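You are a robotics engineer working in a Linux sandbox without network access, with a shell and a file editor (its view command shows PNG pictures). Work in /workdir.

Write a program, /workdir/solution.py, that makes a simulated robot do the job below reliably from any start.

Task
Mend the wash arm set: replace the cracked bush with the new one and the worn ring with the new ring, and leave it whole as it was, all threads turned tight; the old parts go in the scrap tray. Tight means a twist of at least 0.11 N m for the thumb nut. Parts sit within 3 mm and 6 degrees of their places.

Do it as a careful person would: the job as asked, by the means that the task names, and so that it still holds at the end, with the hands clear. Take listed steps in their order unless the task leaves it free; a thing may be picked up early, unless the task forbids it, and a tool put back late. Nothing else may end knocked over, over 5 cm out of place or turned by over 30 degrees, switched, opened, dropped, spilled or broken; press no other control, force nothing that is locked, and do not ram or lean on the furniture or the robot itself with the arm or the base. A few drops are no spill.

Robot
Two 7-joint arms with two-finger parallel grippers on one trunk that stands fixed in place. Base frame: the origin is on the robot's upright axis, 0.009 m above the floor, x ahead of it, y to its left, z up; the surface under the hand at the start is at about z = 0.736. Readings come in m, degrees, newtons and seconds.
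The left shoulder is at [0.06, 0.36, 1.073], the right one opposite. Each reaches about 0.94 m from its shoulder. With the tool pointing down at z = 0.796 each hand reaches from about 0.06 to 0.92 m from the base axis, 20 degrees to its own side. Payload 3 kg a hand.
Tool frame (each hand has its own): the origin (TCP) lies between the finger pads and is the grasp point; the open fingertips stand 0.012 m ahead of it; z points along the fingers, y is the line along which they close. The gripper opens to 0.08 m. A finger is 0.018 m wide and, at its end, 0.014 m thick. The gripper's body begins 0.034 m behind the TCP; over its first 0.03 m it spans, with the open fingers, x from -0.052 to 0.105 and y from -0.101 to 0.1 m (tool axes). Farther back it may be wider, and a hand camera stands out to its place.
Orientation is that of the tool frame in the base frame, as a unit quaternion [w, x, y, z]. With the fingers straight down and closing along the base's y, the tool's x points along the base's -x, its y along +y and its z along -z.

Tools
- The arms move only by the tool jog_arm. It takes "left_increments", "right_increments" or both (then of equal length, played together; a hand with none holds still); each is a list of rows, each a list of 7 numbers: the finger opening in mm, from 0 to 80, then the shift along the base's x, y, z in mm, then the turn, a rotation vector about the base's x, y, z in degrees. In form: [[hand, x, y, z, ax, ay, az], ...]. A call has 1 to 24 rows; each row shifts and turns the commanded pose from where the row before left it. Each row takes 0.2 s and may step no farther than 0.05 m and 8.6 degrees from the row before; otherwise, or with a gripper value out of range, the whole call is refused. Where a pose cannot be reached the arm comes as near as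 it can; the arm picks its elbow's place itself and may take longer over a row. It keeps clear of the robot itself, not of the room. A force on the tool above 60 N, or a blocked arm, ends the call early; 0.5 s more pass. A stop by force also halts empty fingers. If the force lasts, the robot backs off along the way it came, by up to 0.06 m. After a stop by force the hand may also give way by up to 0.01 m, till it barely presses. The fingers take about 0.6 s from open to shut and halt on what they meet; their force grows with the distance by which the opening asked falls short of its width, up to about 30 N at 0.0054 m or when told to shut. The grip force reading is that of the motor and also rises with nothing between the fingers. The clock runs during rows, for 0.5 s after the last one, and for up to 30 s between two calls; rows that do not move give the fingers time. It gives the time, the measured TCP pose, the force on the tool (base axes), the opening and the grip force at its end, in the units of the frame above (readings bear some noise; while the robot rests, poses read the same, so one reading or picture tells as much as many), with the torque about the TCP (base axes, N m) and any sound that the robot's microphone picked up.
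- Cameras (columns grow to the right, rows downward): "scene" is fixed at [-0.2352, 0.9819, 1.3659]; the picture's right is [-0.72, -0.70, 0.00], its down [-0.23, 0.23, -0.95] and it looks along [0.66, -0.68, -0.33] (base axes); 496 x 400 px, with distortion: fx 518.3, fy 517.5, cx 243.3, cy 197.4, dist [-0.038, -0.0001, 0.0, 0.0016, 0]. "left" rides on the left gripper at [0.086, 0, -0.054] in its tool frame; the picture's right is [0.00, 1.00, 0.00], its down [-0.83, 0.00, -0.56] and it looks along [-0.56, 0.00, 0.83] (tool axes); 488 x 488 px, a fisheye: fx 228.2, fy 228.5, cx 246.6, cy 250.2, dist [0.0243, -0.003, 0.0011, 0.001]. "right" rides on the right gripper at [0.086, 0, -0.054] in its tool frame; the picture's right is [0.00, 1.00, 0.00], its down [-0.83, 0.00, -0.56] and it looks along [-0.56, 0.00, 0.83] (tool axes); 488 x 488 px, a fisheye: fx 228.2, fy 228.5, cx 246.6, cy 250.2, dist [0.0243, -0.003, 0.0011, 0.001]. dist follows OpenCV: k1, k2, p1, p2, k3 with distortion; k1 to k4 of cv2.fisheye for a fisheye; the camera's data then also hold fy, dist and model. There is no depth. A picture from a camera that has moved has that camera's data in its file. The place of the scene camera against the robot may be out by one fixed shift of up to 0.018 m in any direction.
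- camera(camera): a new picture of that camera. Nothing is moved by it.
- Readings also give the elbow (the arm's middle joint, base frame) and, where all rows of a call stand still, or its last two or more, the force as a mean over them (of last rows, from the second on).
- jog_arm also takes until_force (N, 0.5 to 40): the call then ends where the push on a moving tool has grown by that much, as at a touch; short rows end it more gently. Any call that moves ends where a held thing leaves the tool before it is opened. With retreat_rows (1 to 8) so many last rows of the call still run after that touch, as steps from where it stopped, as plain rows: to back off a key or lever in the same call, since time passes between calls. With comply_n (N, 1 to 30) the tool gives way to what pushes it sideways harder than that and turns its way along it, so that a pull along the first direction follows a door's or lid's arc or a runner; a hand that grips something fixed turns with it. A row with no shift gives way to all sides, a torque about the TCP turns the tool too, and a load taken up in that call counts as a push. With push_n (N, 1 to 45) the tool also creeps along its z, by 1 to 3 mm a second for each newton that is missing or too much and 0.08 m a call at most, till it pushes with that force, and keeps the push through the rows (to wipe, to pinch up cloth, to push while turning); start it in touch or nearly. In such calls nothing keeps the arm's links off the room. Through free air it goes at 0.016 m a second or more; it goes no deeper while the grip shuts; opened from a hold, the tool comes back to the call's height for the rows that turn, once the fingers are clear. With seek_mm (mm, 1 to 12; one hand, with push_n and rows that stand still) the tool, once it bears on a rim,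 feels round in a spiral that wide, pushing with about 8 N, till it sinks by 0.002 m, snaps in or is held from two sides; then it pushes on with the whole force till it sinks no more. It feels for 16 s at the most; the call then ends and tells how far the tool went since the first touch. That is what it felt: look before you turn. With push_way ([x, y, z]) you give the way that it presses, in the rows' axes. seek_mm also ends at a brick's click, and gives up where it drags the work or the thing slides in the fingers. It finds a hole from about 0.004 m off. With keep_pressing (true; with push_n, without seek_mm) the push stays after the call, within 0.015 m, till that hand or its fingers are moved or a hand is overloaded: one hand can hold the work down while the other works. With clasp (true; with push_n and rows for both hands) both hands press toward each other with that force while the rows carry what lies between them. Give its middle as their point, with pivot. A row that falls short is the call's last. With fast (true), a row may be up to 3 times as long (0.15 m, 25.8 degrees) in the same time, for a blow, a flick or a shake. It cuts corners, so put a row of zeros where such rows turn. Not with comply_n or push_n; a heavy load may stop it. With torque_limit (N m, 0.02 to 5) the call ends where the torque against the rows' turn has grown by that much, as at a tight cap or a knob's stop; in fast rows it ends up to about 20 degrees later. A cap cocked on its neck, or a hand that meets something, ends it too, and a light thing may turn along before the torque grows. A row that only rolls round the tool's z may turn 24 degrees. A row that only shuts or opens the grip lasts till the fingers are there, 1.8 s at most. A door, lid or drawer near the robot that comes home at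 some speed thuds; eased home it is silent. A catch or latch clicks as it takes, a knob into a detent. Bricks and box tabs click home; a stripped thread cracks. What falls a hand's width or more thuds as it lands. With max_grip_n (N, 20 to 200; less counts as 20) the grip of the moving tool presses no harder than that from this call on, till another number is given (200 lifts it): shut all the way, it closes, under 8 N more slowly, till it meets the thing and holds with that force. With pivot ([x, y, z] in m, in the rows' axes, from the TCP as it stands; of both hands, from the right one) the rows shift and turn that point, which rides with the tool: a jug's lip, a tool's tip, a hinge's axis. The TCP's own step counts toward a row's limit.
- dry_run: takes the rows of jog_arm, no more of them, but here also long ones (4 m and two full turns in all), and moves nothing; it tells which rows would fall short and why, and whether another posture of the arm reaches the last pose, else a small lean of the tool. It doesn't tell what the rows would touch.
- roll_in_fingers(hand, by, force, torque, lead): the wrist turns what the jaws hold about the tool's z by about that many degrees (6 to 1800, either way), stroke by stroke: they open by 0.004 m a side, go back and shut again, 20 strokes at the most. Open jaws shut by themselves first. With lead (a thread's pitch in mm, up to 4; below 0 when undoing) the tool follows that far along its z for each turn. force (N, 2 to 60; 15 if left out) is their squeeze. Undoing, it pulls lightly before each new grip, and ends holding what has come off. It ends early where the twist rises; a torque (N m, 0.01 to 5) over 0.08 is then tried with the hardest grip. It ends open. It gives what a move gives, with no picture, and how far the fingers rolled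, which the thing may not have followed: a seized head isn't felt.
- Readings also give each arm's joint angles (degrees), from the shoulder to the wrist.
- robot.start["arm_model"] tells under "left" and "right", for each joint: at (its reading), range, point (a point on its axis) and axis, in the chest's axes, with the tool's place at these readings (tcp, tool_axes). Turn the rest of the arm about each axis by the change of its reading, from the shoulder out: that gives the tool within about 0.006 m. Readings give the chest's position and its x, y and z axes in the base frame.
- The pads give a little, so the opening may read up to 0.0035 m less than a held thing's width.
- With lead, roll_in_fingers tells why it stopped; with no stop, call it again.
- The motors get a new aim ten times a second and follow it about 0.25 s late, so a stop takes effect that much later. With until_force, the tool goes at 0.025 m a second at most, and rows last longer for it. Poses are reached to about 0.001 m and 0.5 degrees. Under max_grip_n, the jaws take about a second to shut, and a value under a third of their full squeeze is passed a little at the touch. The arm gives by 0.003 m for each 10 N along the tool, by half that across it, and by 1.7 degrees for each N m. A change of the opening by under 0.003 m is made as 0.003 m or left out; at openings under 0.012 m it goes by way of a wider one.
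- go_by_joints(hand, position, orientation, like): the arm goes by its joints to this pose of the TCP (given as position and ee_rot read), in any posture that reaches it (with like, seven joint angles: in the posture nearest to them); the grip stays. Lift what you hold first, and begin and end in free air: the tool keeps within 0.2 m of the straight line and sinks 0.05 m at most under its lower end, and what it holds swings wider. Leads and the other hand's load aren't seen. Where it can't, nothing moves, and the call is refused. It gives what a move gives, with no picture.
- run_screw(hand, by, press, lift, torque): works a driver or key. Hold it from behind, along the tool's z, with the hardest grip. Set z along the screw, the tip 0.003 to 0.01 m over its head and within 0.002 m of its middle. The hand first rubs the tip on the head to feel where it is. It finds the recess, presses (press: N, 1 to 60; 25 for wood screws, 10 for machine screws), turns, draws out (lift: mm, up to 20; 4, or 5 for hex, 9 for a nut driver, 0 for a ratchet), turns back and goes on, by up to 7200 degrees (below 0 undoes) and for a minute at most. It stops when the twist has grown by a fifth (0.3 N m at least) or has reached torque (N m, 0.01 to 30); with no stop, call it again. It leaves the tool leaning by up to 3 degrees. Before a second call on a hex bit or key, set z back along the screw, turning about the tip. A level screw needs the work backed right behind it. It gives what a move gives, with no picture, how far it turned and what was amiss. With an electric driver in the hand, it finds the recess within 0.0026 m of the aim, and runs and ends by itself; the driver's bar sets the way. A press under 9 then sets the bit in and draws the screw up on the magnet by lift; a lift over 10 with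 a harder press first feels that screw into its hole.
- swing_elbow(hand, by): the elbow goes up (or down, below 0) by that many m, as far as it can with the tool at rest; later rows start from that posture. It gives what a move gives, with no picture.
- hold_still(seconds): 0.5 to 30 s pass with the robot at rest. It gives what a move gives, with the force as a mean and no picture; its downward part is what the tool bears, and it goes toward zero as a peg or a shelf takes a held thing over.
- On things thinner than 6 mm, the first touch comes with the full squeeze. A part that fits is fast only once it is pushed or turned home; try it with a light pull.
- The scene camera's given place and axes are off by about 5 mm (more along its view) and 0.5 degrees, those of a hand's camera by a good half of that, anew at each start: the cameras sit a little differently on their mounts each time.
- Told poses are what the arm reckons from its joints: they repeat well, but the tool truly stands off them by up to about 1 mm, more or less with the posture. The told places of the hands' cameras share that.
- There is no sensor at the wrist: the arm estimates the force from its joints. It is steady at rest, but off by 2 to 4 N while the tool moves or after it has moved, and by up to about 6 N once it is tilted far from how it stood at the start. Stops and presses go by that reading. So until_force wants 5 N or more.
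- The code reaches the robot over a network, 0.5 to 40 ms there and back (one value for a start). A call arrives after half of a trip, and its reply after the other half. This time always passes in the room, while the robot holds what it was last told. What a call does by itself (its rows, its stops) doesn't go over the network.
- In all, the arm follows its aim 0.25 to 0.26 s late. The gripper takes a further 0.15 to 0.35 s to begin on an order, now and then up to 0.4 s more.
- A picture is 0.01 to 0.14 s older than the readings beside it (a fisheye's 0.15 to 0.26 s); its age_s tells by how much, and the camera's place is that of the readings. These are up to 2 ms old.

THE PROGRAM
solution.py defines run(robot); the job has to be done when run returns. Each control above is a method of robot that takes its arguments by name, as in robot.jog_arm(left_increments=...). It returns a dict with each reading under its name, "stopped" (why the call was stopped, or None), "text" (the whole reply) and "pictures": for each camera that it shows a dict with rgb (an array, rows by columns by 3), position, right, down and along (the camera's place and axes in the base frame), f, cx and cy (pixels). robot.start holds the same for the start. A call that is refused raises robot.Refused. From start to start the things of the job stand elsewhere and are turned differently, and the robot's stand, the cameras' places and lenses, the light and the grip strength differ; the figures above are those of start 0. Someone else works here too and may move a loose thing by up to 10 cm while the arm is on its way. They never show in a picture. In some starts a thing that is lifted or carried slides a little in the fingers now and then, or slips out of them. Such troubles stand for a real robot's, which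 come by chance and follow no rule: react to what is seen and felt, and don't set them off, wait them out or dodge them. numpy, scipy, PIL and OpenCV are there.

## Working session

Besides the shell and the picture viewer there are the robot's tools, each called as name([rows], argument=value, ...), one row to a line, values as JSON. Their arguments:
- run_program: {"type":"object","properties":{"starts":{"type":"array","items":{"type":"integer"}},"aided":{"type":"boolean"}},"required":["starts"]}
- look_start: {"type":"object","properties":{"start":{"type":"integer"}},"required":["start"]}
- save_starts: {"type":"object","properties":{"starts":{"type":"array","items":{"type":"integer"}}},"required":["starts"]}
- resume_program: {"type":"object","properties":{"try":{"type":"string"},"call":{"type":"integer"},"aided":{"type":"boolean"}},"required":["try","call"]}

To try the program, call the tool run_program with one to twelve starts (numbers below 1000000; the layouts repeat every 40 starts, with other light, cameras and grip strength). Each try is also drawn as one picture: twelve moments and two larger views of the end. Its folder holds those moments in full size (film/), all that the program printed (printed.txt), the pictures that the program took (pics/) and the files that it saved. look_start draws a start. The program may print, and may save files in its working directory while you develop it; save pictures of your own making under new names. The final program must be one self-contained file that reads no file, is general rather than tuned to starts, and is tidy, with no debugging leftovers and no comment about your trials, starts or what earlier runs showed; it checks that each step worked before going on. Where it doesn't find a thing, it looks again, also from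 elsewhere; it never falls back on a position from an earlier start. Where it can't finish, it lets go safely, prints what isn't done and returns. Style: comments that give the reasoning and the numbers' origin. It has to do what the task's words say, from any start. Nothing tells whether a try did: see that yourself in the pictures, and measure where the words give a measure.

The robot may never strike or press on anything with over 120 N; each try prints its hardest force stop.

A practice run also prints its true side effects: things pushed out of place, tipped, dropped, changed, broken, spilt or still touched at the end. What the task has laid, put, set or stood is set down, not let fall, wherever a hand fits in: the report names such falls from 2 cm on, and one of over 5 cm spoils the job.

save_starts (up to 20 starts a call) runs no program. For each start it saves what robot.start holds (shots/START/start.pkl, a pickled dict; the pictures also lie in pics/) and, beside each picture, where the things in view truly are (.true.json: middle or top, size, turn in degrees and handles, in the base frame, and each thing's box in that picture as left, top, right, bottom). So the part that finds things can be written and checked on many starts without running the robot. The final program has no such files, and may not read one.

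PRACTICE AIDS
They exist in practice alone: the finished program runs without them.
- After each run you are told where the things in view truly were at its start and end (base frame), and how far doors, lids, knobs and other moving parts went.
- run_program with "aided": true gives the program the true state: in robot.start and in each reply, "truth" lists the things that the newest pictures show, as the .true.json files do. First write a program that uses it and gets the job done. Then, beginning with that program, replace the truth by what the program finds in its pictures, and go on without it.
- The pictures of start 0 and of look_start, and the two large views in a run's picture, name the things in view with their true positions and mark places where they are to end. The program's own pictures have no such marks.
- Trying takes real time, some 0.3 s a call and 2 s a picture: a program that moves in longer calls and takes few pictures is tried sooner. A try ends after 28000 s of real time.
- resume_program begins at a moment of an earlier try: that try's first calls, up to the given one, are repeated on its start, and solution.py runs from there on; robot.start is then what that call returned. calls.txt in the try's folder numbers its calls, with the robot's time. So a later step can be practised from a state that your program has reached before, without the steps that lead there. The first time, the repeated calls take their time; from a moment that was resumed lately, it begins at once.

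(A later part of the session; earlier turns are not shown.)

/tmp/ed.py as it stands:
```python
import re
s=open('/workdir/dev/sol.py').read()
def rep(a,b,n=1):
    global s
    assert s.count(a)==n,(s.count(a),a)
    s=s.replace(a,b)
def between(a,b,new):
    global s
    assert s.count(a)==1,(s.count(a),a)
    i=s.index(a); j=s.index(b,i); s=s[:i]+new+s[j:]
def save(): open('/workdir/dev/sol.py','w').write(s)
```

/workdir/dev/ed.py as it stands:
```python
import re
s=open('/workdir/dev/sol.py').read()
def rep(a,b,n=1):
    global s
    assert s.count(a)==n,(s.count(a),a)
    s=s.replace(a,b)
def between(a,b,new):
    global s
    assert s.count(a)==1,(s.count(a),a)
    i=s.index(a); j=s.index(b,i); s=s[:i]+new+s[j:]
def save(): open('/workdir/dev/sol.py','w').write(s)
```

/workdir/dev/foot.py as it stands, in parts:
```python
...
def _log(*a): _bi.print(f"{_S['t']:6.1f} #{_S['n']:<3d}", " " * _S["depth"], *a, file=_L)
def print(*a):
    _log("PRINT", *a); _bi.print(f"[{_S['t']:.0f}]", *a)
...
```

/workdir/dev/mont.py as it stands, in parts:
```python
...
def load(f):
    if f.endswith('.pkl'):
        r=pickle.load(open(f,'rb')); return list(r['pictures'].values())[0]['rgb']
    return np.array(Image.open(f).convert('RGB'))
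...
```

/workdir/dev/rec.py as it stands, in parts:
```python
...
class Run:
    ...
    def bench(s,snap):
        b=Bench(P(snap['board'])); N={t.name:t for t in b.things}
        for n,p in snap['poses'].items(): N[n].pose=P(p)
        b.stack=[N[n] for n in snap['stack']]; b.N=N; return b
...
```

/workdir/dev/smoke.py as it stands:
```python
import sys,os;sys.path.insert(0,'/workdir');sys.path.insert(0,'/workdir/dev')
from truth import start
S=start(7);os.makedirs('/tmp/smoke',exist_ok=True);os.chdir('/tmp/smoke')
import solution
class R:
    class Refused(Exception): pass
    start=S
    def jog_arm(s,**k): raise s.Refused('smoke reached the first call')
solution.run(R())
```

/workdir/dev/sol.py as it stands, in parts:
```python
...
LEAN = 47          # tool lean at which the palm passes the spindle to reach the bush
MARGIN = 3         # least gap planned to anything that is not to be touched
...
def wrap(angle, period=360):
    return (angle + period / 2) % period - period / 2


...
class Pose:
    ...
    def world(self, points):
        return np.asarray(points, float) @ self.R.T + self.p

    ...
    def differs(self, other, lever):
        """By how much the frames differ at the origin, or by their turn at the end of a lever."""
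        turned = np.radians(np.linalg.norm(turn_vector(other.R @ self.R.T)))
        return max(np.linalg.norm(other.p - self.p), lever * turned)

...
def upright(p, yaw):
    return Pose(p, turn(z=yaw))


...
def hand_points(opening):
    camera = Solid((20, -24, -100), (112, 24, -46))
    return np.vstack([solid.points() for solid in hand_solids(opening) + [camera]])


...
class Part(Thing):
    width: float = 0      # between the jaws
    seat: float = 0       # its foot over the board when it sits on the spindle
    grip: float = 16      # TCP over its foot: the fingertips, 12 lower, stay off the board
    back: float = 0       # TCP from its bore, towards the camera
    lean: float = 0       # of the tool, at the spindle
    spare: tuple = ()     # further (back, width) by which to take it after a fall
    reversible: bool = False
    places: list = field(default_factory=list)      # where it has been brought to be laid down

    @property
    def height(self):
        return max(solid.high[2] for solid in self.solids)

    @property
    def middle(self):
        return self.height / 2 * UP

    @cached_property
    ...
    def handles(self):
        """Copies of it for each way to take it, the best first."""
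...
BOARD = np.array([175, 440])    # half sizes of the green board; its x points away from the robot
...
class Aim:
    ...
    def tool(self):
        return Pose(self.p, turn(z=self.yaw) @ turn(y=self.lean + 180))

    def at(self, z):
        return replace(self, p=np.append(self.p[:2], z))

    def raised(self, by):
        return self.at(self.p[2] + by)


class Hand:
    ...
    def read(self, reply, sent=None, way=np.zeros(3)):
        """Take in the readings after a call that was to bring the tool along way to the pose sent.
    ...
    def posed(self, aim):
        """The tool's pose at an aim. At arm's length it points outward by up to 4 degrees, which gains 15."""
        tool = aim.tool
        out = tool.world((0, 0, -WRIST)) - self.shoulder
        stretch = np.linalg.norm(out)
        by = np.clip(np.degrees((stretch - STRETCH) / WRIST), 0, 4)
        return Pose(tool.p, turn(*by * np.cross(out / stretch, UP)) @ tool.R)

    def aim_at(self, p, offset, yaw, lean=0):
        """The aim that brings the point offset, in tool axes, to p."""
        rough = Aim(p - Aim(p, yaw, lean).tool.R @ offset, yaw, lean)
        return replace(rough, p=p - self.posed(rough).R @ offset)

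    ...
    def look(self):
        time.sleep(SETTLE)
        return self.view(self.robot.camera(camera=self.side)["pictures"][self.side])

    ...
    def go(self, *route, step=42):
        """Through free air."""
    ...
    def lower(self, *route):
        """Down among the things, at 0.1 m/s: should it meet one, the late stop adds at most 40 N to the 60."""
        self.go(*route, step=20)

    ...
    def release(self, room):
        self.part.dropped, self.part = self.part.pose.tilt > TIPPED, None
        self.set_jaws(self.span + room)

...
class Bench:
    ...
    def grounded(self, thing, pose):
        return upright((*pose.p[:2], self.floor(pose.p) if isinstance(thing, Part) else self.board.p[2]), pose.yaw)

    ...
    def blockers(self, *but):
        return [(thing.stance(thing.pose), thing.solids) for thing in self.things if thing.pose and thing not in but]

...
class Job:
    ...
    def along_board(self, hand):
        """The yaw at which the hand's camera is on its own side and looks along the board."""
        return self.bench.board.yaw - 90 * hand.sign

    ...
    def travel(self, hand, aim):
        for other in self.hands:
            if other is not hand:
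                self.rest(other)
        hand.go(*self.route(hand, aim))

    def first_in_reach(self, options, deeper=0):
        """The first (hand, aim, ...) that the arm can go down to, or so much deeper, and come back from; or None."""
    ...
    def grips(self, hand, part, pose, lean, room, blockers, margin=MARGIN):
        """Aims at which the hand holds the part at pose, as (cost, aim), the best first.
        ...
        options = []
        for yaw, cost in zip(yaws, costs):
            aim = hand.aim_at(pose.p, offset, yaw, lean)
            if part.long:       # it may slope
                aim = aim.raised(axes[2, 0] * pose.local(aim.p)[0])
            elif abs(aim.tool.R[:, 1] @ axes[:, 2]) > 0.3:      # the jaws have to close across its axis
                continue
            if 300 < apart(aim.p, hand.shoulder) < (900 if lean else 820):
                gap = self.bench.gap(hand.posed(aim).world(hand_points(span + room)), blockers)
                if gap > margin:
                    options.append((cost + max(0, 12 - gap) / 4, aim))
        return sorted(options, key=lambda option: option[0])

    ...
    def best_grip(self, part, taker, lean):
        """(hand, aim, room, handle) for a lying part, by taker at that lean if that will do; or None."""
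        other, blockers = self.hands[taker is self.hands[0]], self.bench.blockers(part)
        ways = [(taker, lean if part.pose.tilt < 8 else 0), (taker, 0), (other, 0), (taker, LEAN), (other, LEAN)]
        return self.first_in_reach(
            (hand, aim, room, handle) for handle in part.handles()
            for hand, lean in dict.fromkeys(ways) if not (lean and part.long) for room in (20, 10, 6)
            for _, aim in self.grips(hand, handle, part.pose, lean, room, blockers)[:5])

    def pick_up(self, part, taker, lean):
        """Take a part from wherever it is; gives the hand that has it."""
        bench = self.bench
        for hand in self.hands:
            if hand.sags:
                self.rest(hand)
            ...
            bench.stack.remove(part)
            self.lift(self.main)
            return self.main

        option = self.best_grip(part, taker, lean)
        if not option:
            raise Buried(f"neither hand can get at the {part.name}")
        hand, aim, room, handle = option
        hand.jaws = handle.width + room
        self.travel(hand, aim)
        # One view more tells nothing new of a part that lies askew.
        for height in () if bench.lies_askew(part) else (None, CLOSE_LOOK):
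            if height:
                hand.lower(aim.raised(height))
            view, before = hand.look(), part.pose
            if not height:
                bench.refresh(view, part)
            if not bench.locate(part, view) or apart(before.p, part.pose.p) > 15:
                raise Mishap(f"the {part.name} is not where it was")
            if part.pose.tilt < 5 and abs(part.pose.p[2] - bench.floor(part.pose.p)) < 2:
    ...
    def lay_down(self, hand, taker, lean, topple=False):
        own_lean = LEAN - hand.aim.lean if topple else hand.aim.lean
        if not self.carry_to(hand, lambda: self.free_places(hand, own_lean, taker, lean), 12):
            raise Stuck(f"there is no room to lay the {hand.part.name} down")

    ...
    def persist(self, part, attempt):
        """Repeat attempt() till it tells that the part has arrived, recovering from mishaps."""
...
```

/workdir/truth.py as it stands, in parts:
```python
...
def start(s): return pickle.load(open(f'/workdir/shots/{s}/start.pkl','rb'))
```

```bash
cd /workdir/runs/028_start95; python3 - <<'E'
import json,glob,numpy as np
for f in sorted(glob.glob('pics/*.json')):
    n=int(f[5:8])
    if 195<n<275:
        d=json.load(open(f))
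        p=np.array(d['position'])*1000; r,dn,al=[np.array(d[k]) for k in('right','down','along')]
        x=-0.83*dn-0.56*al; z=-0.56*dn+0.83*al
        print(f[5:],np.round(p-86*x+54*z,1),np.round(x,2),np.round(z,2))
E
sed -n '215,240p' calls.txt | tr '\n' ';'
```

```text
196_left.json [540.1 194.9 814.3] [-0.45  0.52  0.73] [-0.48  0.55 -0.69]
203_left.json [712.8   4.7 909.6] [0.59 0.36 0.73] [ 0.62  0.38 -0.69]
209_left.json [713.7   3.7 909.5] [0.59 0.36 0.73] [ 0.62  0.38 -0.69]
214_left.json [463.2  52.7 909.6] [-0.03  1.   -0.  ] [-0. -0. -1.]
216_left.json [463.   52.4 807.3] [-0.03  1.   -0.  ] [-0. -0. -1.]
224_left.json [461.8  52.2 909.2] [-0.04  1.   -0.  ] [-0. -0. -1.]
227_left.json [442.7 -48.4 909.7] [-0.6 -0.8 -0. ] [ 0.  0. -1.]
230_left.json [438.   13.  909.7] [-0.68  0.73 -0.  ] [ 0. -0. -1.]
233_left.json [504.3  -6.7 909.5] [ 0.98  0.23 -0.  ] [-0.  0. -1.]
237_left.json [470.1  53.9 909.7] [-0.01  1.   -0.  ] [ 0. -0. -1.]
239_left.json [471.4  53.7 807.1] [ 0.  1. -0.] [ 0. -0. -1.]
244_left.json [470.9  53.4 909.1] [ 0.  1. -0.] [-0. -0. -1.]
247_left.json [450.  -47.4 909.5] [-0.6  -0.8  -0.01] [ 0.    0.01 -1.  ]
251_left.json [445.4  13.4 909.6] [-0.68  0.74 -0.01] [ 0. -0. -1.]
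254_left.json [512.1  -5.5 909.3] [ 0.98  0.22 -0.  ] [-0.  0. -1.]
257_left.json [471.2  53.3 909. ] [-0.01  1.   -0.01] [ 0.   -0.01 -1.  ]
260_left.json [471.7  53.4 806.4] [ 0.  1. -0.] [ 0. -0. -1.]
265_left.json [470.4  53.2 909.8] [-0.01  1.   -0.  ] [ 0. -0. -1.]
268_left.json [449.  -47.5 909.9] [-0.61 -0.79 -0.  ] [ 0.  0. -1.]
271_left.json [445.2  13.2 910.1] [-0.68  0.73 -0.  ] [ 0. -0. -1.]
274_left.json [511.3  -5.5 909.7] [ 0.98  0.22 -0.  ] [-0.  0. -1.]
215 348.1 s dry_run;216 351.1 s jog_arm;217 351.5 s camera;218 351.5 s dry_run;219 355.1 s jog_arm;220 355.5 s camera;221 365.1 s dry_run;222 367.6 s jog_arm;223 368.1 s camera;224 370.4 s jog_arm;225 370.9 s camera;226 372.5 s jog_arm;227 374.4 s jog_arm;228 375.1 s jog_arm;229 376.4 s jog_arm;230 376.9 s camera;231 376.9 s dry_run;232 380.9 s jog_arm;233 381.3 s camera;234 381.3 s dry_run;235 384.2 s jog_arm;236 384.7 s camera;237 384.7 s dry_run;238 388.2 s jog_arm;239 388.7 s camera;240 398.8 s dry_run;
```

```bash
cd /workdir/runs/028_start95; python3 - <<'E'
from PIL import Image
ims=[Image.open(f'pics/{n}_left.png') for n in (214,216,224,237,239,244)]
W=Image.new('RGB',(488*3,488*2))
for i,im in enumerate(ims): W.paste(im,(488*(i%3),488*(i//3)))
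W.save('/tmp/a.png')
E
cd /workdir; cat > solution.py <<'E'
import numpy as np
def run(robot):
    def p(t,r): print(t,r['time'],r['left_position'],r['left_contact_force'],r['left_opening'],r['left_joint angles'],r.get('stopped'))
    p('start',robot.start); print([t for t in robot.start['truth'] if 'wash arm' in t['name']])
    o=round(robot.start['left_opening']*1000)
    p('lower',robot.jog_arm(left_increments=[[o,0,0,-12.5,0,0,0]]*2))
    r=robot.jog_arm(left_increments=[[o,0,0,-15,0,0,0]]*2,until_force=7); p('feel',r); print(r['text'])
    p('still',robot.hold_still(seconds=0.5))
    robot.camera(camera='left'); robot.camera(camera='scene')
    d=752-1000*r['left_position'][2]
    r=robot.jog_arm(left_increments=[[o,0,0,d,0,0,0]],until_force=7); p('feel',r)
    robot.camera(camera='left')
E
```

```text
(no output)
```

View /tmp/a.png

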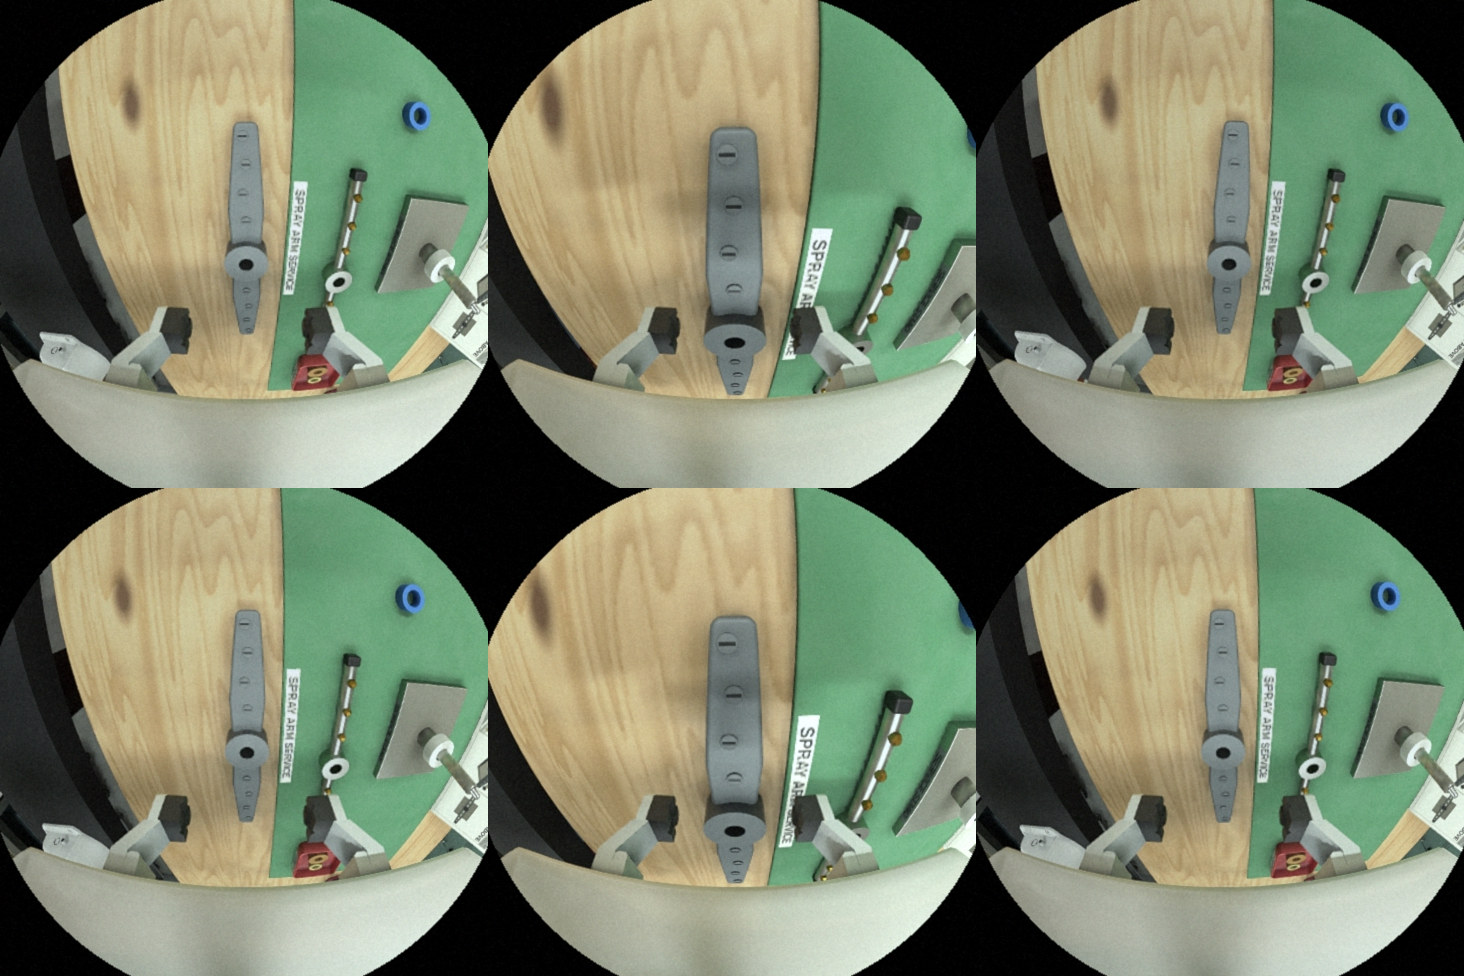

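resume_program(try="028_start95", call=206, aided=true)

```text
start 95: the program ran to its end; ended at 343 s after 7 calls; force stops 0; side effects: sa board is still touched; picture: runs/029_start95/film.png
truly, at the start (base frame, m): new bush middle [0.538, 0.198, 0.751], turned -176.0 degrees; grey wash arm middle [0.717, 0.005, 0.813], turned -87.0 degrees; new ring middle [0.638, 0.169, 0.75], turned -11.0 degrees; steel rinse arm middle [0.717, 0.005, 0.852], turned -87.0 degrees; thumb nut middle [0.717, 0.005, 0.873], turned -87.0 degrees; cracked bush middle [0.717, 0.005, 0.791], turned -87.0 degrees; worn ring middle [0.717, 0.005, 0.834], turned -87.0 degrees; scrap tray top [0.627, -0.31, 0.747], turned -87.0 degrees; scrap tray middle [0.627, -0.31, 0.758], turned -87.0 degrees; green kit board middle [0.687, 0.003, 0.74], turned -87.0 degrees; service stand middle [0.717, 0.005, 0.81], turned -87.0 degrees
truly, at the end (base frame, m): new bush middle [0.717, 0.005, 0.791], turned 84.0 degrees; grey wash arm middle [0.472, -0.016, 0.751], turned -90.0 degrees; new ring middle [0.638, 0.169, 0.75], turned -11.0 degrees; steel rinse arm middle [0.585, -0.042, 0.754], turned -87.0 degrees; thumb nut middle [0.701, 0.264, 0.752], turned 14.0 degrees; cracked bush middle [0.625, -0.3, 0.755], turned -167.0 degrees; worn ring middle [0.63, -0.345, 0.754], turned 117.0 degrees; scrap tray top [0.627, -0.31, 0.747], turned -87.0 degrees; green kit board middle [0.687, 0.004, 0.74], turned -87.0 degrees; service stand middle [0.717, 0.005, 0.81], turned -87.0 degrees; pad middle [0.534, 0.171, 0.417], turned -87.0 degrees; crew kit board middle [0.559, 0.173, 0.405], turned -87.0 degrees; scrap tray middle [0.627, -0.31, 0.758], turned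 -87.0 degrees; teal tub middle [0.659, 0.177, 0.426], turned -87.0 degrees
start 337.8 [0.4726, 0.0537, 0.8065] [-1.1, -2.5, -0.6] 0.0578 [10.7, 24.9, 23.3, 133.1, -22.8, 25.6, -37.2] None
[{'name': 'grey wash arm', 'centre': [0.472, -0.016, 0.751], 'size': [0.3, 0.05, 0.028], 'yaw': -90.0, 'tilt': 0, 'foot_top_z': [0.737, 0.765]}]
lower 338.7 [0.4722, 0.0533, 0.7814] [-0.7, -1.8, -0.2] 0.0578 [12.9, 28.7, 20.6, 132.0, -25.7, 23.0, -35.0] None
feel 340.6 [0.4718, 0.0534, 0.7556] [-0.6, -1.1, -2.0] 0.0578 [15.1, 32.4, 17.7, 130.7, -28.3, 20.4, -33.0] stopped in row 2 (left hand): the force on the tool changed by as much as was asked; the commanded pose now lies on the row's line, as far along as the tool got
time: 340.6
left_position: [0.4718, 0.0534, 0.7556]
left_ee_rot: [-0.001, 0.707, 0.707, 0.001]
left_contact_force: [-0.6, -1.1, -2.0]
left_moment: [0.07, -0.06, 0.08]
left_opening: 0.0578
left_grip_force: 0.0
left_joint angles: [15.1, 32.4, 17.7, 130.7, -28.3, 20.4, -33.0]
left_elbow: [0.2812, 0.2739, 1.298]
right_position: [0.4002, -0.5298, 1.0428]
right_ee_rot: [0.0, 0.0, 1.0, 0.0]
right_contact_force: [0.2, 0.0, 0.1]
right_moment: [-0.06, -0.08, -0.12]
right_opening: 0.0498
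right_grip_force: 0.0
right_joint angles: [0.5, -30.8, -26.0, 150.6, -15.2, 58.5, -14.2]
right_elbow: [-0.0378, -0.397, 1.382]
left joints allow a turn about the tool's z of: [200.0, -210.0]
chest position: [-0.0, 0.0001, 1.0727]
chest axes: [[1.0, 0.0, 0.0], [0.0, 1.0, 0.0], [0.0, 0.0, 1.0]]
stopped in row 2 (left hand): the force on the tool changed by as much as was asked; the commanded pose now lies on the row's line, as far along as the tool got
still 341.6 [0.472, 0.0534, 0.7556] [-0.4, -1.6, -2.4] 0.0578 [15.1, 32.5, 17.8, 130.7, -28.2, 20.4, -33.1] None
feel 342.6 [0.4722, 0.0535, 0.7556] [0.7, -0.9, -1.6] 0.0578 [15.1, 32.5, 17.7, 130.7, -28.3, 20.4, -33.0] stopped in row 1 (left hand): the force on the tool changed by as much as was asked; the commanded pose now lies on the row's line, as far along as the tool got
```

```bash
cd /workdir; n=$(grep -n '^class Bench' dev/sol.py | head -1 | cut -d: -f1); sed -n "$n,$((n+130))p" dev/sol.py; grep -n "overhang\|BOARD_THICKNESS" dev/sol.py
```

```text
class Bench:
    def __init__(self, board):
        self.board = board
        self.stand, self.tray = make_stand(), make_tray()
        self.nut, self.rinse_arm, self.wash_arm = make_nut(), make_rinse_arm(), make_wash_arm()
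        self.old_bush = make_bush("cracked bush", (0.24, -0.5, -0.1))
        self.old_ring = make_ring("worn ring", (0.09, -0.4, 0.15))
        self.new_bush = make_bush("new bush", (0, 0, 0.4))
        self.new_ring = make_ring("new ring", (-0.38, 0.35, -0.15))
        self.parts = [self.nut, self.rinse_arm, self.wash_arm,
                      self.old_bush, self.old_ring, self.new_bush, self.new_ring]
        self.things = [self.stand, self.tray, *self.parts]
        self.stack = []           # the parts on the spindle, from the foot up

    def overhang(self, p):
        """How far p lies beyond the board's nearest edge, and the way out across that edge."""
        local = self.board.local(p)[:2]
        axis = (abs(local) - BOARD).argmax()
        return abs(local[axis]) - BOARD[axis], np.sign(local[axis]) * self.board.R[:, axis]

    def floor(self, p):
        """The height of the tray's floor, the stand's plate, the board or the table under p."""
        if self.in_tray(p):
            return self.board.p[2] + TRAY_FLOOR
        if (abs(self.stand.pose.local(p)[:2]) < PLATE[:2]).all():
            return self.board.p[2] + PLATE[2]
        return self.board.p[2] - BOARD_THICKNESS * (self.overhang(p)[0] > 0)

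    def grounded(self, thing, pose):
        return upright((*pose.p[:2], self.floor(pose.p) if isinstance(thing, Part) else self.board.p[2]), pose.yaw)

    def ways_to_lie(self, thing, pose):
        """How a thing may lie at about that pose: at the board's edge on it, beside it or tipped over it."""
        flat, (beyond, out) = self.grounded(thing, pose), self.overhang(pose.p)
        if thing.long or not -10 < beyond < thing.width / 2 + 10:
            return [flat]
        beyond = np.clip(beyond, 0, thing.width / 2)
        slope, on_board = BOARD_THICKNESS / (beyond + thing.width / 2), np.append(pose.p[:2], self.board.p[2])
        return [Pose(on_board, flat.R), Pose(on_board - BOARD_THICKNESS * UP, flat.R),
                Pose(on_board - beyond * slope * UP, turn(*np.degrees(np.arctan(slope)) * np.cross(UP, out)) @ flat.R)]

    def lies_askew(self, thing):
        return thing.dropped and (thing.pose.tilt > 6 or abs(thing.pose.p[2] - self.floor(thing.pose.p)) > 3)

    def may_lie_at(self, thing, p):
        """Stand and tray are on the board or overhang its front; parts may also lie before or beside it."""
        x, y, _ = np.moveaxis(self.board.local(p), -1, 0)
        if isinstance(thing, Part):
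            return x < BOARD[0] - 15
        return (-BOARD[0] - 20 < x) & (x < BOARD[0] - 45) & (abs(y) < BOARD[1])

    def in_tray(self, p):
        return bool(self.tray.pose) and (abs(self.tray.pose.local(p)[:2]) < (55, 40)).all()

    def seat(self, part):
        return self.stand.pose @ Pose(part.seat * UP)

    def place(self, thing, pose):
        if thing is self.stand:
            for part in self.stack:
                part.pose = pose @ thing.pose.inverse() @ part.pose
        thing.pose = pose

    def blockers(self, *but):
        return [(thing.stance(thing.pose), thing.solids) for thing in self.things if thing.pose and thing not in but]

    def gap(self, points, blockers):
        """The least distance of points to the blockers and to what is off limits."""
        return min(solid.gap(pose.local(points))
                   for pose, solids in [*blockers, (self.board, OFF_LIMITS)] for solid in solids)

    def confirm(self, view, thing, guesses, play, proof=Proof()):
        """The best Find from any of the guesses that agrees in edges and colour, or None."""
        finds, blockers = [], self.blockers(thing)
        for guess in guesses:
            pose, match, visible, _ = fit([view], thing.outline, guess, play, thing.solids, blockers)
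            patch = pose.world(thing.patch)
            patch = patch[view.sees(patch, blockers)]
            if match > proof.match and visible > proof.visible and len(patch):
                likeness = view.likeness(sample(view.log, view.project(patch)), thing.colour).mean()
                # A ray that is a little off misses by more the longer and the flatter it is.
                doubt = (0.5 + (np.linalg.norm(pose.p - view.camera.p) / 200) ** 2) / visible
                if likeness > proof.likeness:
                    finds.append(Find(match + 0.3 * (likeness - 1) + 0.2 * (visible - 1), pose, doubt))
        return best(finds)

    def find(self, view, thing, radius):
        """The Find of a thing that stands or lies, or None.

        It is sought where it was and, unless it is plain to see there, within radius.
        """
        def guesses(pose):
            top, eye = thing.patch.mean(0), view.camera.p
            ray = pose.world(top) - eye
            return [Pose(way.p + eye + ray * (way.world(top) - eye)[2] / ray[2] - way.world(top), way.R)
                    for way in self.ways_to_lie(thing, pose)]     # each moved so that its top stays on the ray

        def plausible(found):
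            # One corner of the stand or the tray looks like the next, so a turn has to be earned.
            turned = abs(wrap(found.pose.yaw - thing.pose.yaw, 180)) if thing.long and thing.pose else 0
            return found._replace(score=found.score - 0.05 - 0.15 * turned / 90)

        if self.lies_askew(thing):
            return self.confirm(view, thing, [thing.pose], (1, 1, 1, 0.5, 0.5, 0.5), SHADED)
        tilt = 2 * (not thing.long)
        play = (5, 5, isinstance(thing, Part), tilt, tilt, 5 * thing.long)
        found = thing.pose and self.confirm(view, thing, guesses(thing.pose), play)
        if not found or found.score < 0.68:
            centre = np.append((thing.pose or self.board).p[:2], self.board.p[2])
            for candidate in view.candidates(thing, centre, radius, lambda p: self.may_lie_at(thing, p)):
                other = self.confirm(view, thing, guesses(candidate), play)
                # Clutter can pass for a small outline more easily than for a long one.
                if other and other.score > (0.32 if thing.long else 0.44):
                    found = best([found, plausible(other)])
        return found and found._replace(pose=thing.facing(found.pose, thing.pose or found.pose))

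    def find_fallen(self, views, part, centre):
        """The pose of a part that may have landed on any side and on top of anything, or None.

        The views show the place round centre from different sides. So free a fit would take
        to clutter in one of them, but not in all.
        """
        blockers, play = self.blockers(part), (5, 5, 5, 10, 10, 5 * part.long)
        if part.long:
            attitudes = [turn(x=roll) for roll in range(0, 360, 45)]
        else:
            attitudes = [turn(z=yaw) @ turn(y=tilt) for tilt in range(0, 181, 20)
                         for yaw in np.linspace(0, 360, 1 + int(15 * np.sin(np.radians(tilt))), endpoint=False)]

        def guesses(view, flat):
            """From an upright candidate, the attitudes that suit this view best."""
430:BOARD_THICKNESS = 6
926:    def overhang(self, p):
938:        return self.board.p[2] - BOARD_THICKNESS * (self.overhang(p)[0] > 0)
945:        flat, (beyond, out) = self.grounded(thing, pose), self.overhang(pose.p)
949:        slope, on_board = BOARD_THICKNESS / (beyond + thing.width / 2), np.append(pose.p[:2], self.board.p[2])
950:        return [Pose(on_board, flat.R), Pose(on_board - BOARD_THICKNESS * UP, flat.R),
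957:        """Stand and tray are on the board or overhang its front; parts may also lie before or beside it."""
1394:            beyond, out = self.bench.overhang(pose.p)
```

```bash
cd /workdir/dev; python3 - <<'E'
exec(open('ed.py').read())
rep('''    def floor(self, p):
''','''    def over_board(self, points):
        """The least height of those points that are over the board or close to its edge."""
        local = self.board.local(points)
        return local[(abs(local[:, :2]) < BOARD + MARGIN).all(1), 2].min(initial=np.inf)

    def floor(self, p):
''')
rep('''                gap = self.bench.gap(hand.posed(aim).world(hand_points(span + room)), blockers)
                if gap > margin:
                    options.append((cost + max(0, 12 - gap) / 4, aim))
''','''                points = hand.posed(aim).world(hand_points(span + room))
                # Right beside the board, a finger has to stay above it; a leaning one would then miss the part.
                gap, higher = self.bench.gap(points, blockers), max(0, 0.5 - self.bench.over_board(points))
                if gap > margin and not (lean and higher > 2):
                    options.append((cost + max(0, 12 - gap) / 4 + higher, aim.raised(higher)))
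''')
rep('''    places: list = field(default_factory=list)      # where it has been brought to be laid down
''','''    places: list = field(default_factory=list)      # where it has been brought to be laid down
    approaches: list = field(default_factory=list)  # the aims at which a hand has gone for it
''')
rep('''        ways = [(taker, lean if part.pose.tilt < 8 else 0), (taker, 0), (other, 0), (taker, LEAN), (other, LEAN)]
        return self.first_in_reach(
            (hand, aim, room, handle) for handle in part.handles()
            for hand, lean in dict.fromkeys(ways) if not (lean and part.long) for room in (20, 10, 6)
            for _, aim in self.grips(hand, handle, part.pose, lean, room, blockers)[:5])
''','''        ways = [(taker, lean if part.pose.tilt < 8 else 0), (taker, 0), (other, 0), (taker, LEAN), (other, LEAN)]

        def promising(grips):
            """A grip that has twice left the part where it lies is not tried a third time."""
            return [aim for _, aim in grips if sum(aim.tool.differs(old.tool, 8) < 3.5 for old in part.approaches) < 2]

        return self.first_in_reach(
            (hand, aim, room, handle) for handle in part.handles()
            for hand, lean in dict.fromkeys(ways) if not (lean and part.long) for room in (20, 10, 6)
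            for aim in promising(self.grips(hand, handle, part.pose, lean, room, blockers))[:5])
''')
rep('''        hand.jaws = handle.width + room
        self.travel(hand, aim)
''','''        hand.jaws = handle.width + room
        part.approaches.append(aim)
        self.travel(hand, aim)
''')
save()
E
sed -n "$(grep -n '^class Aim' sol.py | cut -d: -f1),+24p" sol.py; sed -n 426,440p sol.py; cat mkl.sh; cat lab.py
```

```text
class Aim:
    """A place of the TCP. Upright, the camera looks along yaw; lean lifts the camera's side."""
    p: np.ndarray
    yaw: float
    lean: float = 0
    tip: tuple = (0, 0, 0)      # a further turn in base axes, towards the other hand

    @property
    def tool(self):
        return Pose(self.p, turn(z=self.yaw) @ turn(y=self.lean + 180))

    def at(self, z):
        return replace(self, p=np.append(self.p[:2], z))

    def raised(self, by):
        return self.at(self.p[2] + by)


class Hand:
    """One arm: its latest readings, what it holds, and its moves."""

    def __init__(self, robot, side):
        self.robot, self.side = robot, side
        self.sign = 1 if side == "left" else -1
        self.shoulder = np.array([60.0, 360 * self.sign, 1073])
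    patch = grid(range(-54, 55, 12), range(-40, 41, 10), [29])
    return Thing("scrap tray", tray_outline, walls, patch, (0.75, -0.17, -0.65))


BOARD = np.array([175, 440])    # half sizes of the green board; its x points away from the robot
BOARD_THICKNESS = 6
BOARD_COLOUR = (-0.39, -0.29)   # its logs of red and blue to green where grey things look grey
PLATE = (74.3, 58.8, 12.4)      # half sizes and height of the top of the stand's plate, inside its bevel
SHAFT, STUD = 121, 133          # heights at which the spindle's shaft and its thread end
TRAY_FLOOR = 4
# Other things stand behind the board and beside it, so the hand keeps out of there.
OFF_LIMITS = [Solid((178, -250, 0), (500, 250, 280)), Solid((-100, -800, 0), (300, -435, 150))]


# ---------------------------------------------------------------------------------
(cat /workdir/dev/sol.py /workdir/dev/foot.py; echo "SEED=$1; PLAN=lambda st,T,lay: $2"; cat /workdir/dev/lab.py) > /workdir/solution.py && python3 -m py_compile /workdir/solution.py && rm -rf /workdir/__pycache__ && echo built

# ================= DEV ONLY: drop lab =================
def _spin(part, R): return Pose(part.middle, R) @ Pose(-part.middle)
def _mischief(j, part, kind, rng):
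    b = j.bench
    if kind in (90, -90, 180):
        keep = part.back, part.width
        if part is b.rinse_arm: part.back, part.width = part.spare[0]
        span = part.width
        try: hand = j.pick_up(part, j.main, 0)
        finally: part.back, part.width = keep
        hand.hold = hand.hold @ _spin(part, turn(x=kind)); part.pose = hand.tool @ hand.hold
        hand = j.hand_over(hand, span)
        ch = j.check_hold; j.check_hold = lambda *a: False
        try: j.lay_down(hand, j.main, 0)
        except Mishap: pass
        finally: del j.check_hold
    else:
        if kind == "rim":
            d0 = j.descend; j.descend = lambda hand, aim, s: d0(hand, replace(aim, lean=-24).raised(-1), s)
        try: hand = j.pick_up(part, j.main, 0)
        finally: vars(j).pop("descend", None)
        if kind == "rim":
            aim = j.first_in_reach(j.free_places(hand, LEAN, j.main, 0))[1]
            j.travel(hand, aim); hand.lower(replace(aim, lean=53).at(b.floor(aim.p) + part.width / 2 + 7)); hand.release(12); hand.go(aim.at(j.carry))
        else:
            others = [p for p in b.parts if p is not part and p not in b.stack and p.long]
            for _ in range(50):
                if kind == "stand": p = b.stand.pose.world((rng.uniform(-100, 100) * (0.3 if part.long else 1), 0, 0)) + b.board.R @ (-rng.uniform(20, 75), 0, 0)
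                else: p = others[rng.integers(len(others))].pose.world((rng.uniform(-80, 80), rng.uniform(-25, 25), 0))
                aim = hand.aim_at(p, hand.hold.p, j.along_board(hand) + rng.uniform(-10, 10)).at(j.carry)
                if j.first_in_reach([(hand, aim)]): break
            j.travel(hand, aim); hand.release(12)
    part.dropped = True
def _trial(j, part, kind, rng):
    if part in _LOST: return
    _log("TRIAL", part.name, kind)
    try:
        try: _mischief(j, part, kind, rng)
        except Mishap as m: _log("MISCHIEF MISHAP", m)
        first = [1]
        def attempt():
            if first: first.pop(); raise Mishap(f"the {part.name} slipped (lab)")
            j.lay_down(j.pick_up(part, j.main, 0), j.main, 0); return True
        j.persist(part, attempt)
        _log("RESULT", part.name, kind, "tilt", _S["truth"][part.name]["tilt"])
    except Stuck as s:
        _log("RESULT", part.name, kind, "STUCK", s); _LOST.append(part)
        if any(h.part for h in j.hands): raise
_LOST = []; _steps0 = Job.steps
def print(*a): _log("PRINT", *a)
def _steps(j):
    st = _steps0(j); lay = _S["layout"]; rng = np.random.default_rng(lay + SEED)
    def T(name, kind): return ("lab", lambda: _trial(j, getattr(j.bench, name), kind, rng))
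    return PLAN(st, T, lay)
Job.steps = _steps
```

```bash
cd /workdir/dev; python3 - <<'E'
exec(open('ed.py').read())
rep('''                gap, higher = self.bench.gap(points, blockers), max(0, 0.5 - self.bench.over_board(points))
''','''                higher = 0 if holding else max(0, 0.5 - self.bench.over_board(points))
                gap = self.bench.gap(points, blockers)
''')
save()
t=open('lab.py').read()
t=t.replace('''def _trial(j, part, kind, rng):
''','''def _edge(j, part, kind, rng):
    b = j.bench
    def attempt():
        hand = j.pick_up(part, j.main, 0)
        for _ in range(200):
            beyond = part.width / 2 + 6 * (part is b.wash_arm) + rng.uniform(2, 18) if kind == "beside" else rng.uniform(-8, part.width / 2)
            pose = b.board @ upright((-BOARD[0] - beyond, b.board.local(part.pose.p)[1] + rng.uniform(-150, 150), 2), 90 + rng.uniform(-3, 3))
            aim = hand.aim_at(pose.p, hand.hold.p, j.along_board(hand) + wrap(pose.yaw - j.along_board(hand), 180))
            if b.gap(np.vstack([pose.world(part.points), aim.tool.world(hand_points(60))]), b.blockers(part)) > 12 and j.first_in_reach([(hand, aim)]): break
        else:
            j.lay_down(hand, j.main, 0); _log("RESULT", part.name, kind, "no place"); return True
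        j.travel(hand, aim); hand.lower(aim); hand.release(12); hand.go(aim.at(j.carry))
        part.pose = b.grounded(part, part.pose); hand.look()
        _log("RESULT", part.name, kind, "beyond %.0f" % beyond, "tilt", _S["truth"][part.name]["tilt"])
        return True
    j.persist(part, attempt)
def _trial(j, part, kind, rng):
    if kind in ("beside", "astride"): return _edge(j, part, kind, rng)
''')
open('lab.py','w').write(t)
E
sh mkl.sh 5 '(lambda K: st[:6]+[T("new_bush",K(0)),st[6],T("wash_arm",K(1))]+st[7:10]+[T("new_ring",K(0)),st[10],T("rinse_arm",K(lay//2)),st[11],T("nut",K(1))]+st[12:])(lambda k: ["beside","astride"][(lay+k)%2])'; python3 smoke.py | tail -3 | cut -c1-200; cat ll.sh; grep -n "layout" foot.py
```

```text
built
for d in /workdir/runs/$1; do echo "== $d"; grep -E "TRIAL|RESULT|MISCH|PRINT|set_upright|dig_out|Traceback|Error|REFUSED" $d/log.txt | grep -v "(lab)\|turned over first" | sed -E 's/ +/ /g; s/^ ?[0-9.]+ //; s/(steel|grey|thumb|the) //g; s/> set_upright.*/SU/; s/PRINT (Trying again: )?//' | cut -c1-${2:-110} | tr '\n' ';'; echo; done
96:    _S['layout'] = int(abs(_KEYS - [*robot.start['left_position'][:2], *robot.start['right_position'][:2]]).sum(1).argmin())
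```

run_program(starts=[95,23,24,26,27,28,29,30], aided=true)

```text
start 95: the program ran to its end; ended at 938 s after 557 calls; force stops 0; side effects: none; picture: runs/030_start95/film.png
truly, at the start (base frame, m): new bush middle [0.538, 0.198, 0.751], turned -176.0 degrees; grey wash arm middle [0.717, 0.005, 0.813], turned -87.0 degrees; new ring middle [0.638, 0.169, 0.75], turned -11.0 degrees; steel rinse arm middle [0.717, 0.005, 0.852], turned -87.0 degrees; thumb nut middle [0.717, 0.005, 0.873], turned -87.0 degrees; cracked bush middle [0.717, 0.005, 0.791], turned -87.0 degrees; worn ring middle [0.717, 0.005, 0.834], turned -87.0 degrees; scrap tray top [0.627, -0.31, 0.747], turned -87.0 degrees; scrap tray middle [0.627, -0.31, 0.758], turned -87.0 degrees; green kit board middle [0.687, 0.003, 0.74], turned -87.0 degrees; service stand middle [0.717, 0.005, 0.81], turned -87.0 degrees
truly, at the end (base frame, m): new bush middle [0.718, 0.005, 0.791], turned -129.0 degrees; grey wash arm middle [0.718, 0.005, 0.813], turned -87.0 degrees; new ring middle [0.717, 0.005, 0.834], turned 47.0 degrees; steel rinse arm middle [0.718, 0.004, 0.852], turned -88.0 degrees; thumb nut middle [0.717, 0.005, 0.873], turned -115.0 degrees; cracked bush middle [0.625, -0.293, 0.755], turned -170.0 degrees; worn ring middle [0.628, -0.344, 0.754], turned -57.0 degrees; scrap tray top [0.627, -0.31, 0.747], turned -87.0 degrees; scrap tray middle [0.627, -0.31, 0.758], turned -87.0 degrees

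start 23: the program ran to its end; ended at 662 s after 419 calls; force stops 0; side effects: none; picture: runs/030_start23/film.png
truly, at the start (base frame, m): new bush middle [0.437, 0.066, 0.759], turned -131.0 degrees; grey wash arm middle [0.698, -0.058, 0.827], turned -92.0 degrees; new ring middle [0.629, 0.134, 0.764], turned 22.0 degrees; steel rinse arm middle [0.698, -0.058, 0.866], turned -92.0 degrees; thumb nut middle [0.698, -0.058, 0.887], turned -92.0 degrees; cracked bush middle [0.698, -0.058, 0.805], turned -92.0 degrees; worn ring middle [0.698, -0.058, 0.848], turned -92.0 degrees; scrap tray top [0.582, -0.365, 0.761], turned -92.0 degrees; scrap tray middle [0.582, -0.365, 0.772], turned -92.0 degrees; service stand middle [0.698, -0.058, 0.824], turned -92.0 degrees; green kit board middle [0.668, -0.057, 0.754], turned -92.0 degrees
truly, at the end (base frame, m): new bush middle [0.698, -0.058, 0.805], turned -169.0 degrees; grey wash arm middle [0.697, -0.058, 0.827], turned -91.0 degrees; new ring middle [0.697, -0.058, 0.848], turned -68.0 degrees; steel rinse arm middle [0.697, -0.058, 0.866], turned -92.0 degrees; thumb nut middle [0.698, -0.058, 0.887], turned -123.0 degrees; cracked bush middle [0.581, -0.376, 0.769], turned -105.0 degrees; worn ring middle [0.581, -0.327, 0.768], turned -92.0 degrees; scrap tray top [0.583, -0.365, 0.761], turned -92.0 degrees; scrap tray middle [0.583, -0.365, 0.772], turned -92.0 degrees; red crew t-shirt middle [0.736, -0.622, 0.795], its own corners (two of the hem, then the upper outer ends) [[0.642, -0.627, 0.754], [0.746, -0.605, 0.753], [0.651, -0.748, 0.763], [0.669, -0.561, 0.752]], the middle of its top edge [0.845, -0.658, 0.756], 12% lying open

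start 24: the program ran to its end; ended at 794 s after 487 calls; force stops 0; side effects: none; picture: runs/030_start24/film.png
truly, at the start (base frame, m): new bush middle [0.788, 0.273, 0.768], turned 113.0 degrees; grey wash arm middle [0.794, 0.106, 0.83], turned -89.0 degrees; new ring middle [0.588, 0.298, 0.767], turned 59.0 degrees; steel rinse arm middle [0.794, 0.106, 0.869], turned -89.0 degrees; thumb nut middle [0.794, 0.106, 0.89], turned -89.0 degrees; cracked bush middle [0.794, 0.106, 0.808], turned -89.0 degrees; worn ring middle [0.794, 0.106, 0.851], turned -89.0 degrees; scrap tray top [0.692, -0.205, 0.764], turned -89.0 degrees; scrap tray middle [0.692, -0.205, 0.775], turned -89.0 degrees
truly, at the end (base frame, m): new bush middle [0.795, 0.106, 0.808], turned 136.0 degrees; grey wash arm middle [0.795, 0.106, 0.83], turned -89.0 degrees; new ring middle [0.795, 0.105, 0.851], turned -133.0 degrees; steel rinse arm middle [0.795, 0.105, 0.869], turned -89.0 degrees; thumb nut middle [0.794, 0.106, 0.89], turned 48.0 degrees; cracked bush middle [0.693, -0.216, 0.772], turned -89.0 degrees; worn ring middle [0.691, -0.17, 0.771], turned 89.0 degrees; scrap tray top [0.692, -0.205, 0.764], turned -89.0 degrees

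start 26: the program ran to its end; ended at 703 s after 442 calls; force stops 0; side effects: none; picture: runs/030_start26/film.png
truly, at the start (base frame, m): new bush middle [0.576, 0.271, 0.763], turned -2.0 degrees; grey wash arm middle [0.712, 0.154, 0.825], turned -79.0 degrees; new ring middle [0.646, 0.319, 0.762], turned 66.0 degrees; steel rinse arm middle [0.712, 0.154, 0.864], turned -79.0 degrees; thumb nut middle [0.712, 0.154, 0.885], turned -79.0 degrees; cracked bush middle [0.712, 0.154, 0.803], turned -79.0 degrees; worn ring middle [0.712, 0.154, 0.846], turned -79.0 degrees; scrap tray top [0.668, -0.171, 0.759], turned -79.0 degrees; scrap tray middle [0.668, -0.171, 0.77], turned -79.0 degrees; service stand middle [0.712, 0.154, 0.822], turned -79.0 degrees; green kit board middle [0.682, 0.148, 0.752], turned -79.0 degrees
truly, at the end (base frame, m): new bush middle [0.713, 0.153, 0.803], turned 2.0 degrees; grey wash arm middle [0.713, 0.153, 0.825], turned -79.0 degrees; new ring middle [0.712, 0.153, 0.846], turned 115.0 degrees; steel rinse arm middle [0.712, 0.154, 0.864], turned -79.0 degrees; thumb nut middle [0.712, 0.153, 0.885], turned -107.0 degrees; cracked bush middle [0.669, -0.183, 0.767], turned -111.0 degrees; worn ring middle [0.658, -0.134, 0.766], turned -80.0 degrees; scrap tray top [0.668, -0.171, 0.759], turned -79.0 degrees

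start 27: the program ran to its end; ended at 688 s after 440 calls; force stops 0; side effects: none; picture: runs/030_start27/film.png
truly, at the start (base frame, m): new bush middle [0.582, 0.244, 0.756], turned -17.0 degrees; grey wash arm middle [0.793, 0.066, 0.819], turned -89.0 degrees; new ring middle [0.622, 0.302, 0.756], turned 104.0 degrees; steel rinse arm middle [0.793, 0.066, 0.858], turned -89.0 degrees; thumb nut middle [0.793, 0.066, 0.879], turned -89.0 degrees; cracked bush middle [0.793, 0.066, 0.797], turned -89.0 degrees; worn ring middle [0.793, 0.066, 0.84], turned -89.0 degrees; scrap tray top [0.694, -0.245, 0.753], turned -89.0 degrees; scrap tray middle [0.694, -0.245, 0.764], turned -89.0 degrees
truly, at the end (base frame, m): new bush middle [0.793, 0.067, 0.797], turned 152.0 degrees; grey wash arm middle [0.792, 0.067, 0.819], turned -91.0 degrees; new ring middle [0.792, 0.067, 0.84], turned -169.0 degrees; steel rinse arm middle [0.792, 0.067, 0.858], turned -91.0 degrees; thumb nut middle [0.792, 0.067, 0.879], turned -125.0 degrees; cracked bush middle [0.693, -0.257, 0.761], turned -90.0 degrees; worn ring middle [0.693, -0.209, 0.76], turned -13.0 degrees; scrap tray top [0.694, -0.245, 0.753], turned -89.0 degrees

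start 28: the program ran to its end; ended at 756 s after 476 calls; force stops 0; side effects: none; picture: runs/030_start28/film.png
truly, at the start (base frame, m): new bush middle [0.531, 0.279, 0.755], turned 121.0 degrees; grey wash arm middle [0.834, 0.148, 0.823], turned -79.0 degrees; new ring middle [0.691, 0.292, 0.76], turned -43.0 degrees; steel rinse arm middle [0.834, 0.148, 0.862], turned -79.0 degrees; thumb nut middle [0.834, 0.148, 0.883], turned -79.0 degrees; cracked bush middle [0.834, 0.148, 0.801], turned -79.0 degrees; worn ring middle [0.834, 0.148, 0.844], turned -79.0 degrees; scrap tray top [0.789, -0.176, 0.757], turned -79.0 degrees; scrap tray middle [0.789, -0.176, 0.768], turned -79.0 degrees
truly, at the end (base frame, m): new bush middle [0.833, 0.147, 0.801], turned 104.0 degrees; grey wash arm middle [0.833, 0.148, 0.823], turned -80.0 degrees; new ring middle [0.833, 0.148, 0.844], turned 29.0 degrees; steel rinse arm middle [0.833, 0.148, 0.862], turned -79.0 degrees; thumb nut middle [0.833, 0.148, 0.883], turned -108.0 degrees; cracked bush middle [0.788, -0.166, 0.765], turned -80.0 degrees; worn ring middle [0.799, -0.213, 0.764], turned -79.0 degrees; scrap tray top [0.789, -0.176, 0.757], turned -79.0 degrees

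start 29: the program ran to its end; ended at 662 s after 414 calls; force stops 0; side effects: none; picture: runs/030_start29/film.png
truly, at the start (base frame, m): new bush middle [0.756, 0.212, 0.761], turned -170.0 degrees; grey wash arm middle [0.76, 0.022, 0.823], turned -96.0 degrees; new ring middle [0.608, 0.183, 0.76], turned 1.0 degrees; steel rinse arm middle [0.76, 0.022, 0.862], turned -96.0 degrees; thumb nut middle [0.76, 0.022, 0.883], turned -96.0 degrees; cracked bush middle [0.76, 0.022, 0.801], turned -96.0 degrees; worn ring middle [0.76, 0.022, 0.844], turned -96.0 degrees; scrap tray top [0.625, -0.277, 0.757], turned -96.0 degrees; scrap tray middle [0.625, -0.277, 0.768], turned -96.0 degrees; green kit board middle [0.73, 0.025, 0.75], turned -96.0 degrees; service stand middle [0.76, 0.022, 0.819], turned -96.0 degrees; red crew t-shirt middle [0.761, -0.544, 0.79], its own corners (two of the hem, then the upper outer ends) [[0.667, -0.542, 0.75], [0.773, -0.526, 0.748], [0.669, -0.664, 0.759], [0.699, -0.478, 0.748]], the middle of its top edge [0.868, -0.586, 0.751], 12% lying open
truly, at the end (base frame, m): new bush middle [0.76, 0.022, 0.801], turned 65.0 degrees; grey wash arm middle [0.76, 0.022, 0.823], turned -95.0 degrees; new ring middle [0.76, 0.022, 0.844], turned -80.0 degrees; steel rinse arm middle [0.76, 0.022, 0.862], turned -95.0 degrees; thumb nut middle [0.76, 0.022, 0.883], turned 62.0 degrees; cracked bush middle [0.623, -0.288, 0.765], turned -32.0 degrees; worn ring middle [0.628, -0.239, 0.764], turned 69.0 degrees; scrap tray top [0.625, -0.277, 0.757], turned -96.0 degrees; scrap tray middle [0.625, -0.277, 0.768], turned -96.0 degrees; red crew t-shirt middle [0.761, -0.544, 0.79], its own corners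 (two of the hem, then the upper outer ends) [[0.667, -0.542, 0.75], [0.773, -0.526, 0.748], [0.669, -0.664, 0.759], [0.699, -0.478, 0.748]], the middle of its top edge [0.868, -0.586, 0.751], 12% lying open

start 30: the program ran to its end; ended at 721 s after 468 calls; force stops 0; side effects: none; picture: runs/030_start30/film.png
truly, at the start (base frame, m): new bush middle [0.763, 0.045, 0.769], turned 100.0 degrees; grey wash arm middle [0.78, -0.19, 0.831], turned -103.0 degrees; new ring middle [0.814, -0.025, 0.768], turned -103.0 degrees; steel rinse arm middle [0.78, -0.19, 0.87], turned -103.0 degrees; thumb nut middle [0.78, -0.19, 0.891], turned -103.0 degrees; cracked bush middle [0.78, -0.19, 0.809], turned -103.0 degrees; worn ring middle [0.78, -0.19, 0.852], turned -103.0 degrees; scrap tray top [0.609, -0.469, 0.765], turned -103.0 degrees; scrap tray middle [0.609, -0.469, 0.776], turned -103.0 degrees
truly, at the end (base frame, m): new bush middle [0.781, -0.189, 0.809], turned 72.0 degrees; grey wash arm middle [0.781, -0.189, 0.831], turned -102.0 degrees; new ring middle [0.78, -0.19, 0.852], turned 125.0 degrees; steel rinse arm middle [0.781, -0.189, 0.87], turned -102.0 degrees; thumb nut middle [0.781, -0.189, 0.891], turned 134.0 degrees; cracked bush middle [0.605, -0.48, 0.773], turned -128.0 degrees; worn ring middle [0.615, -0.434, 0.772], turned -103.0 degrees; scrap tray top [0.609, -0.469, 0.765], turned -103.0 degrees; scrap tray middle [0.609, -0.469, 0.776], turned -103.0 degrees
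```

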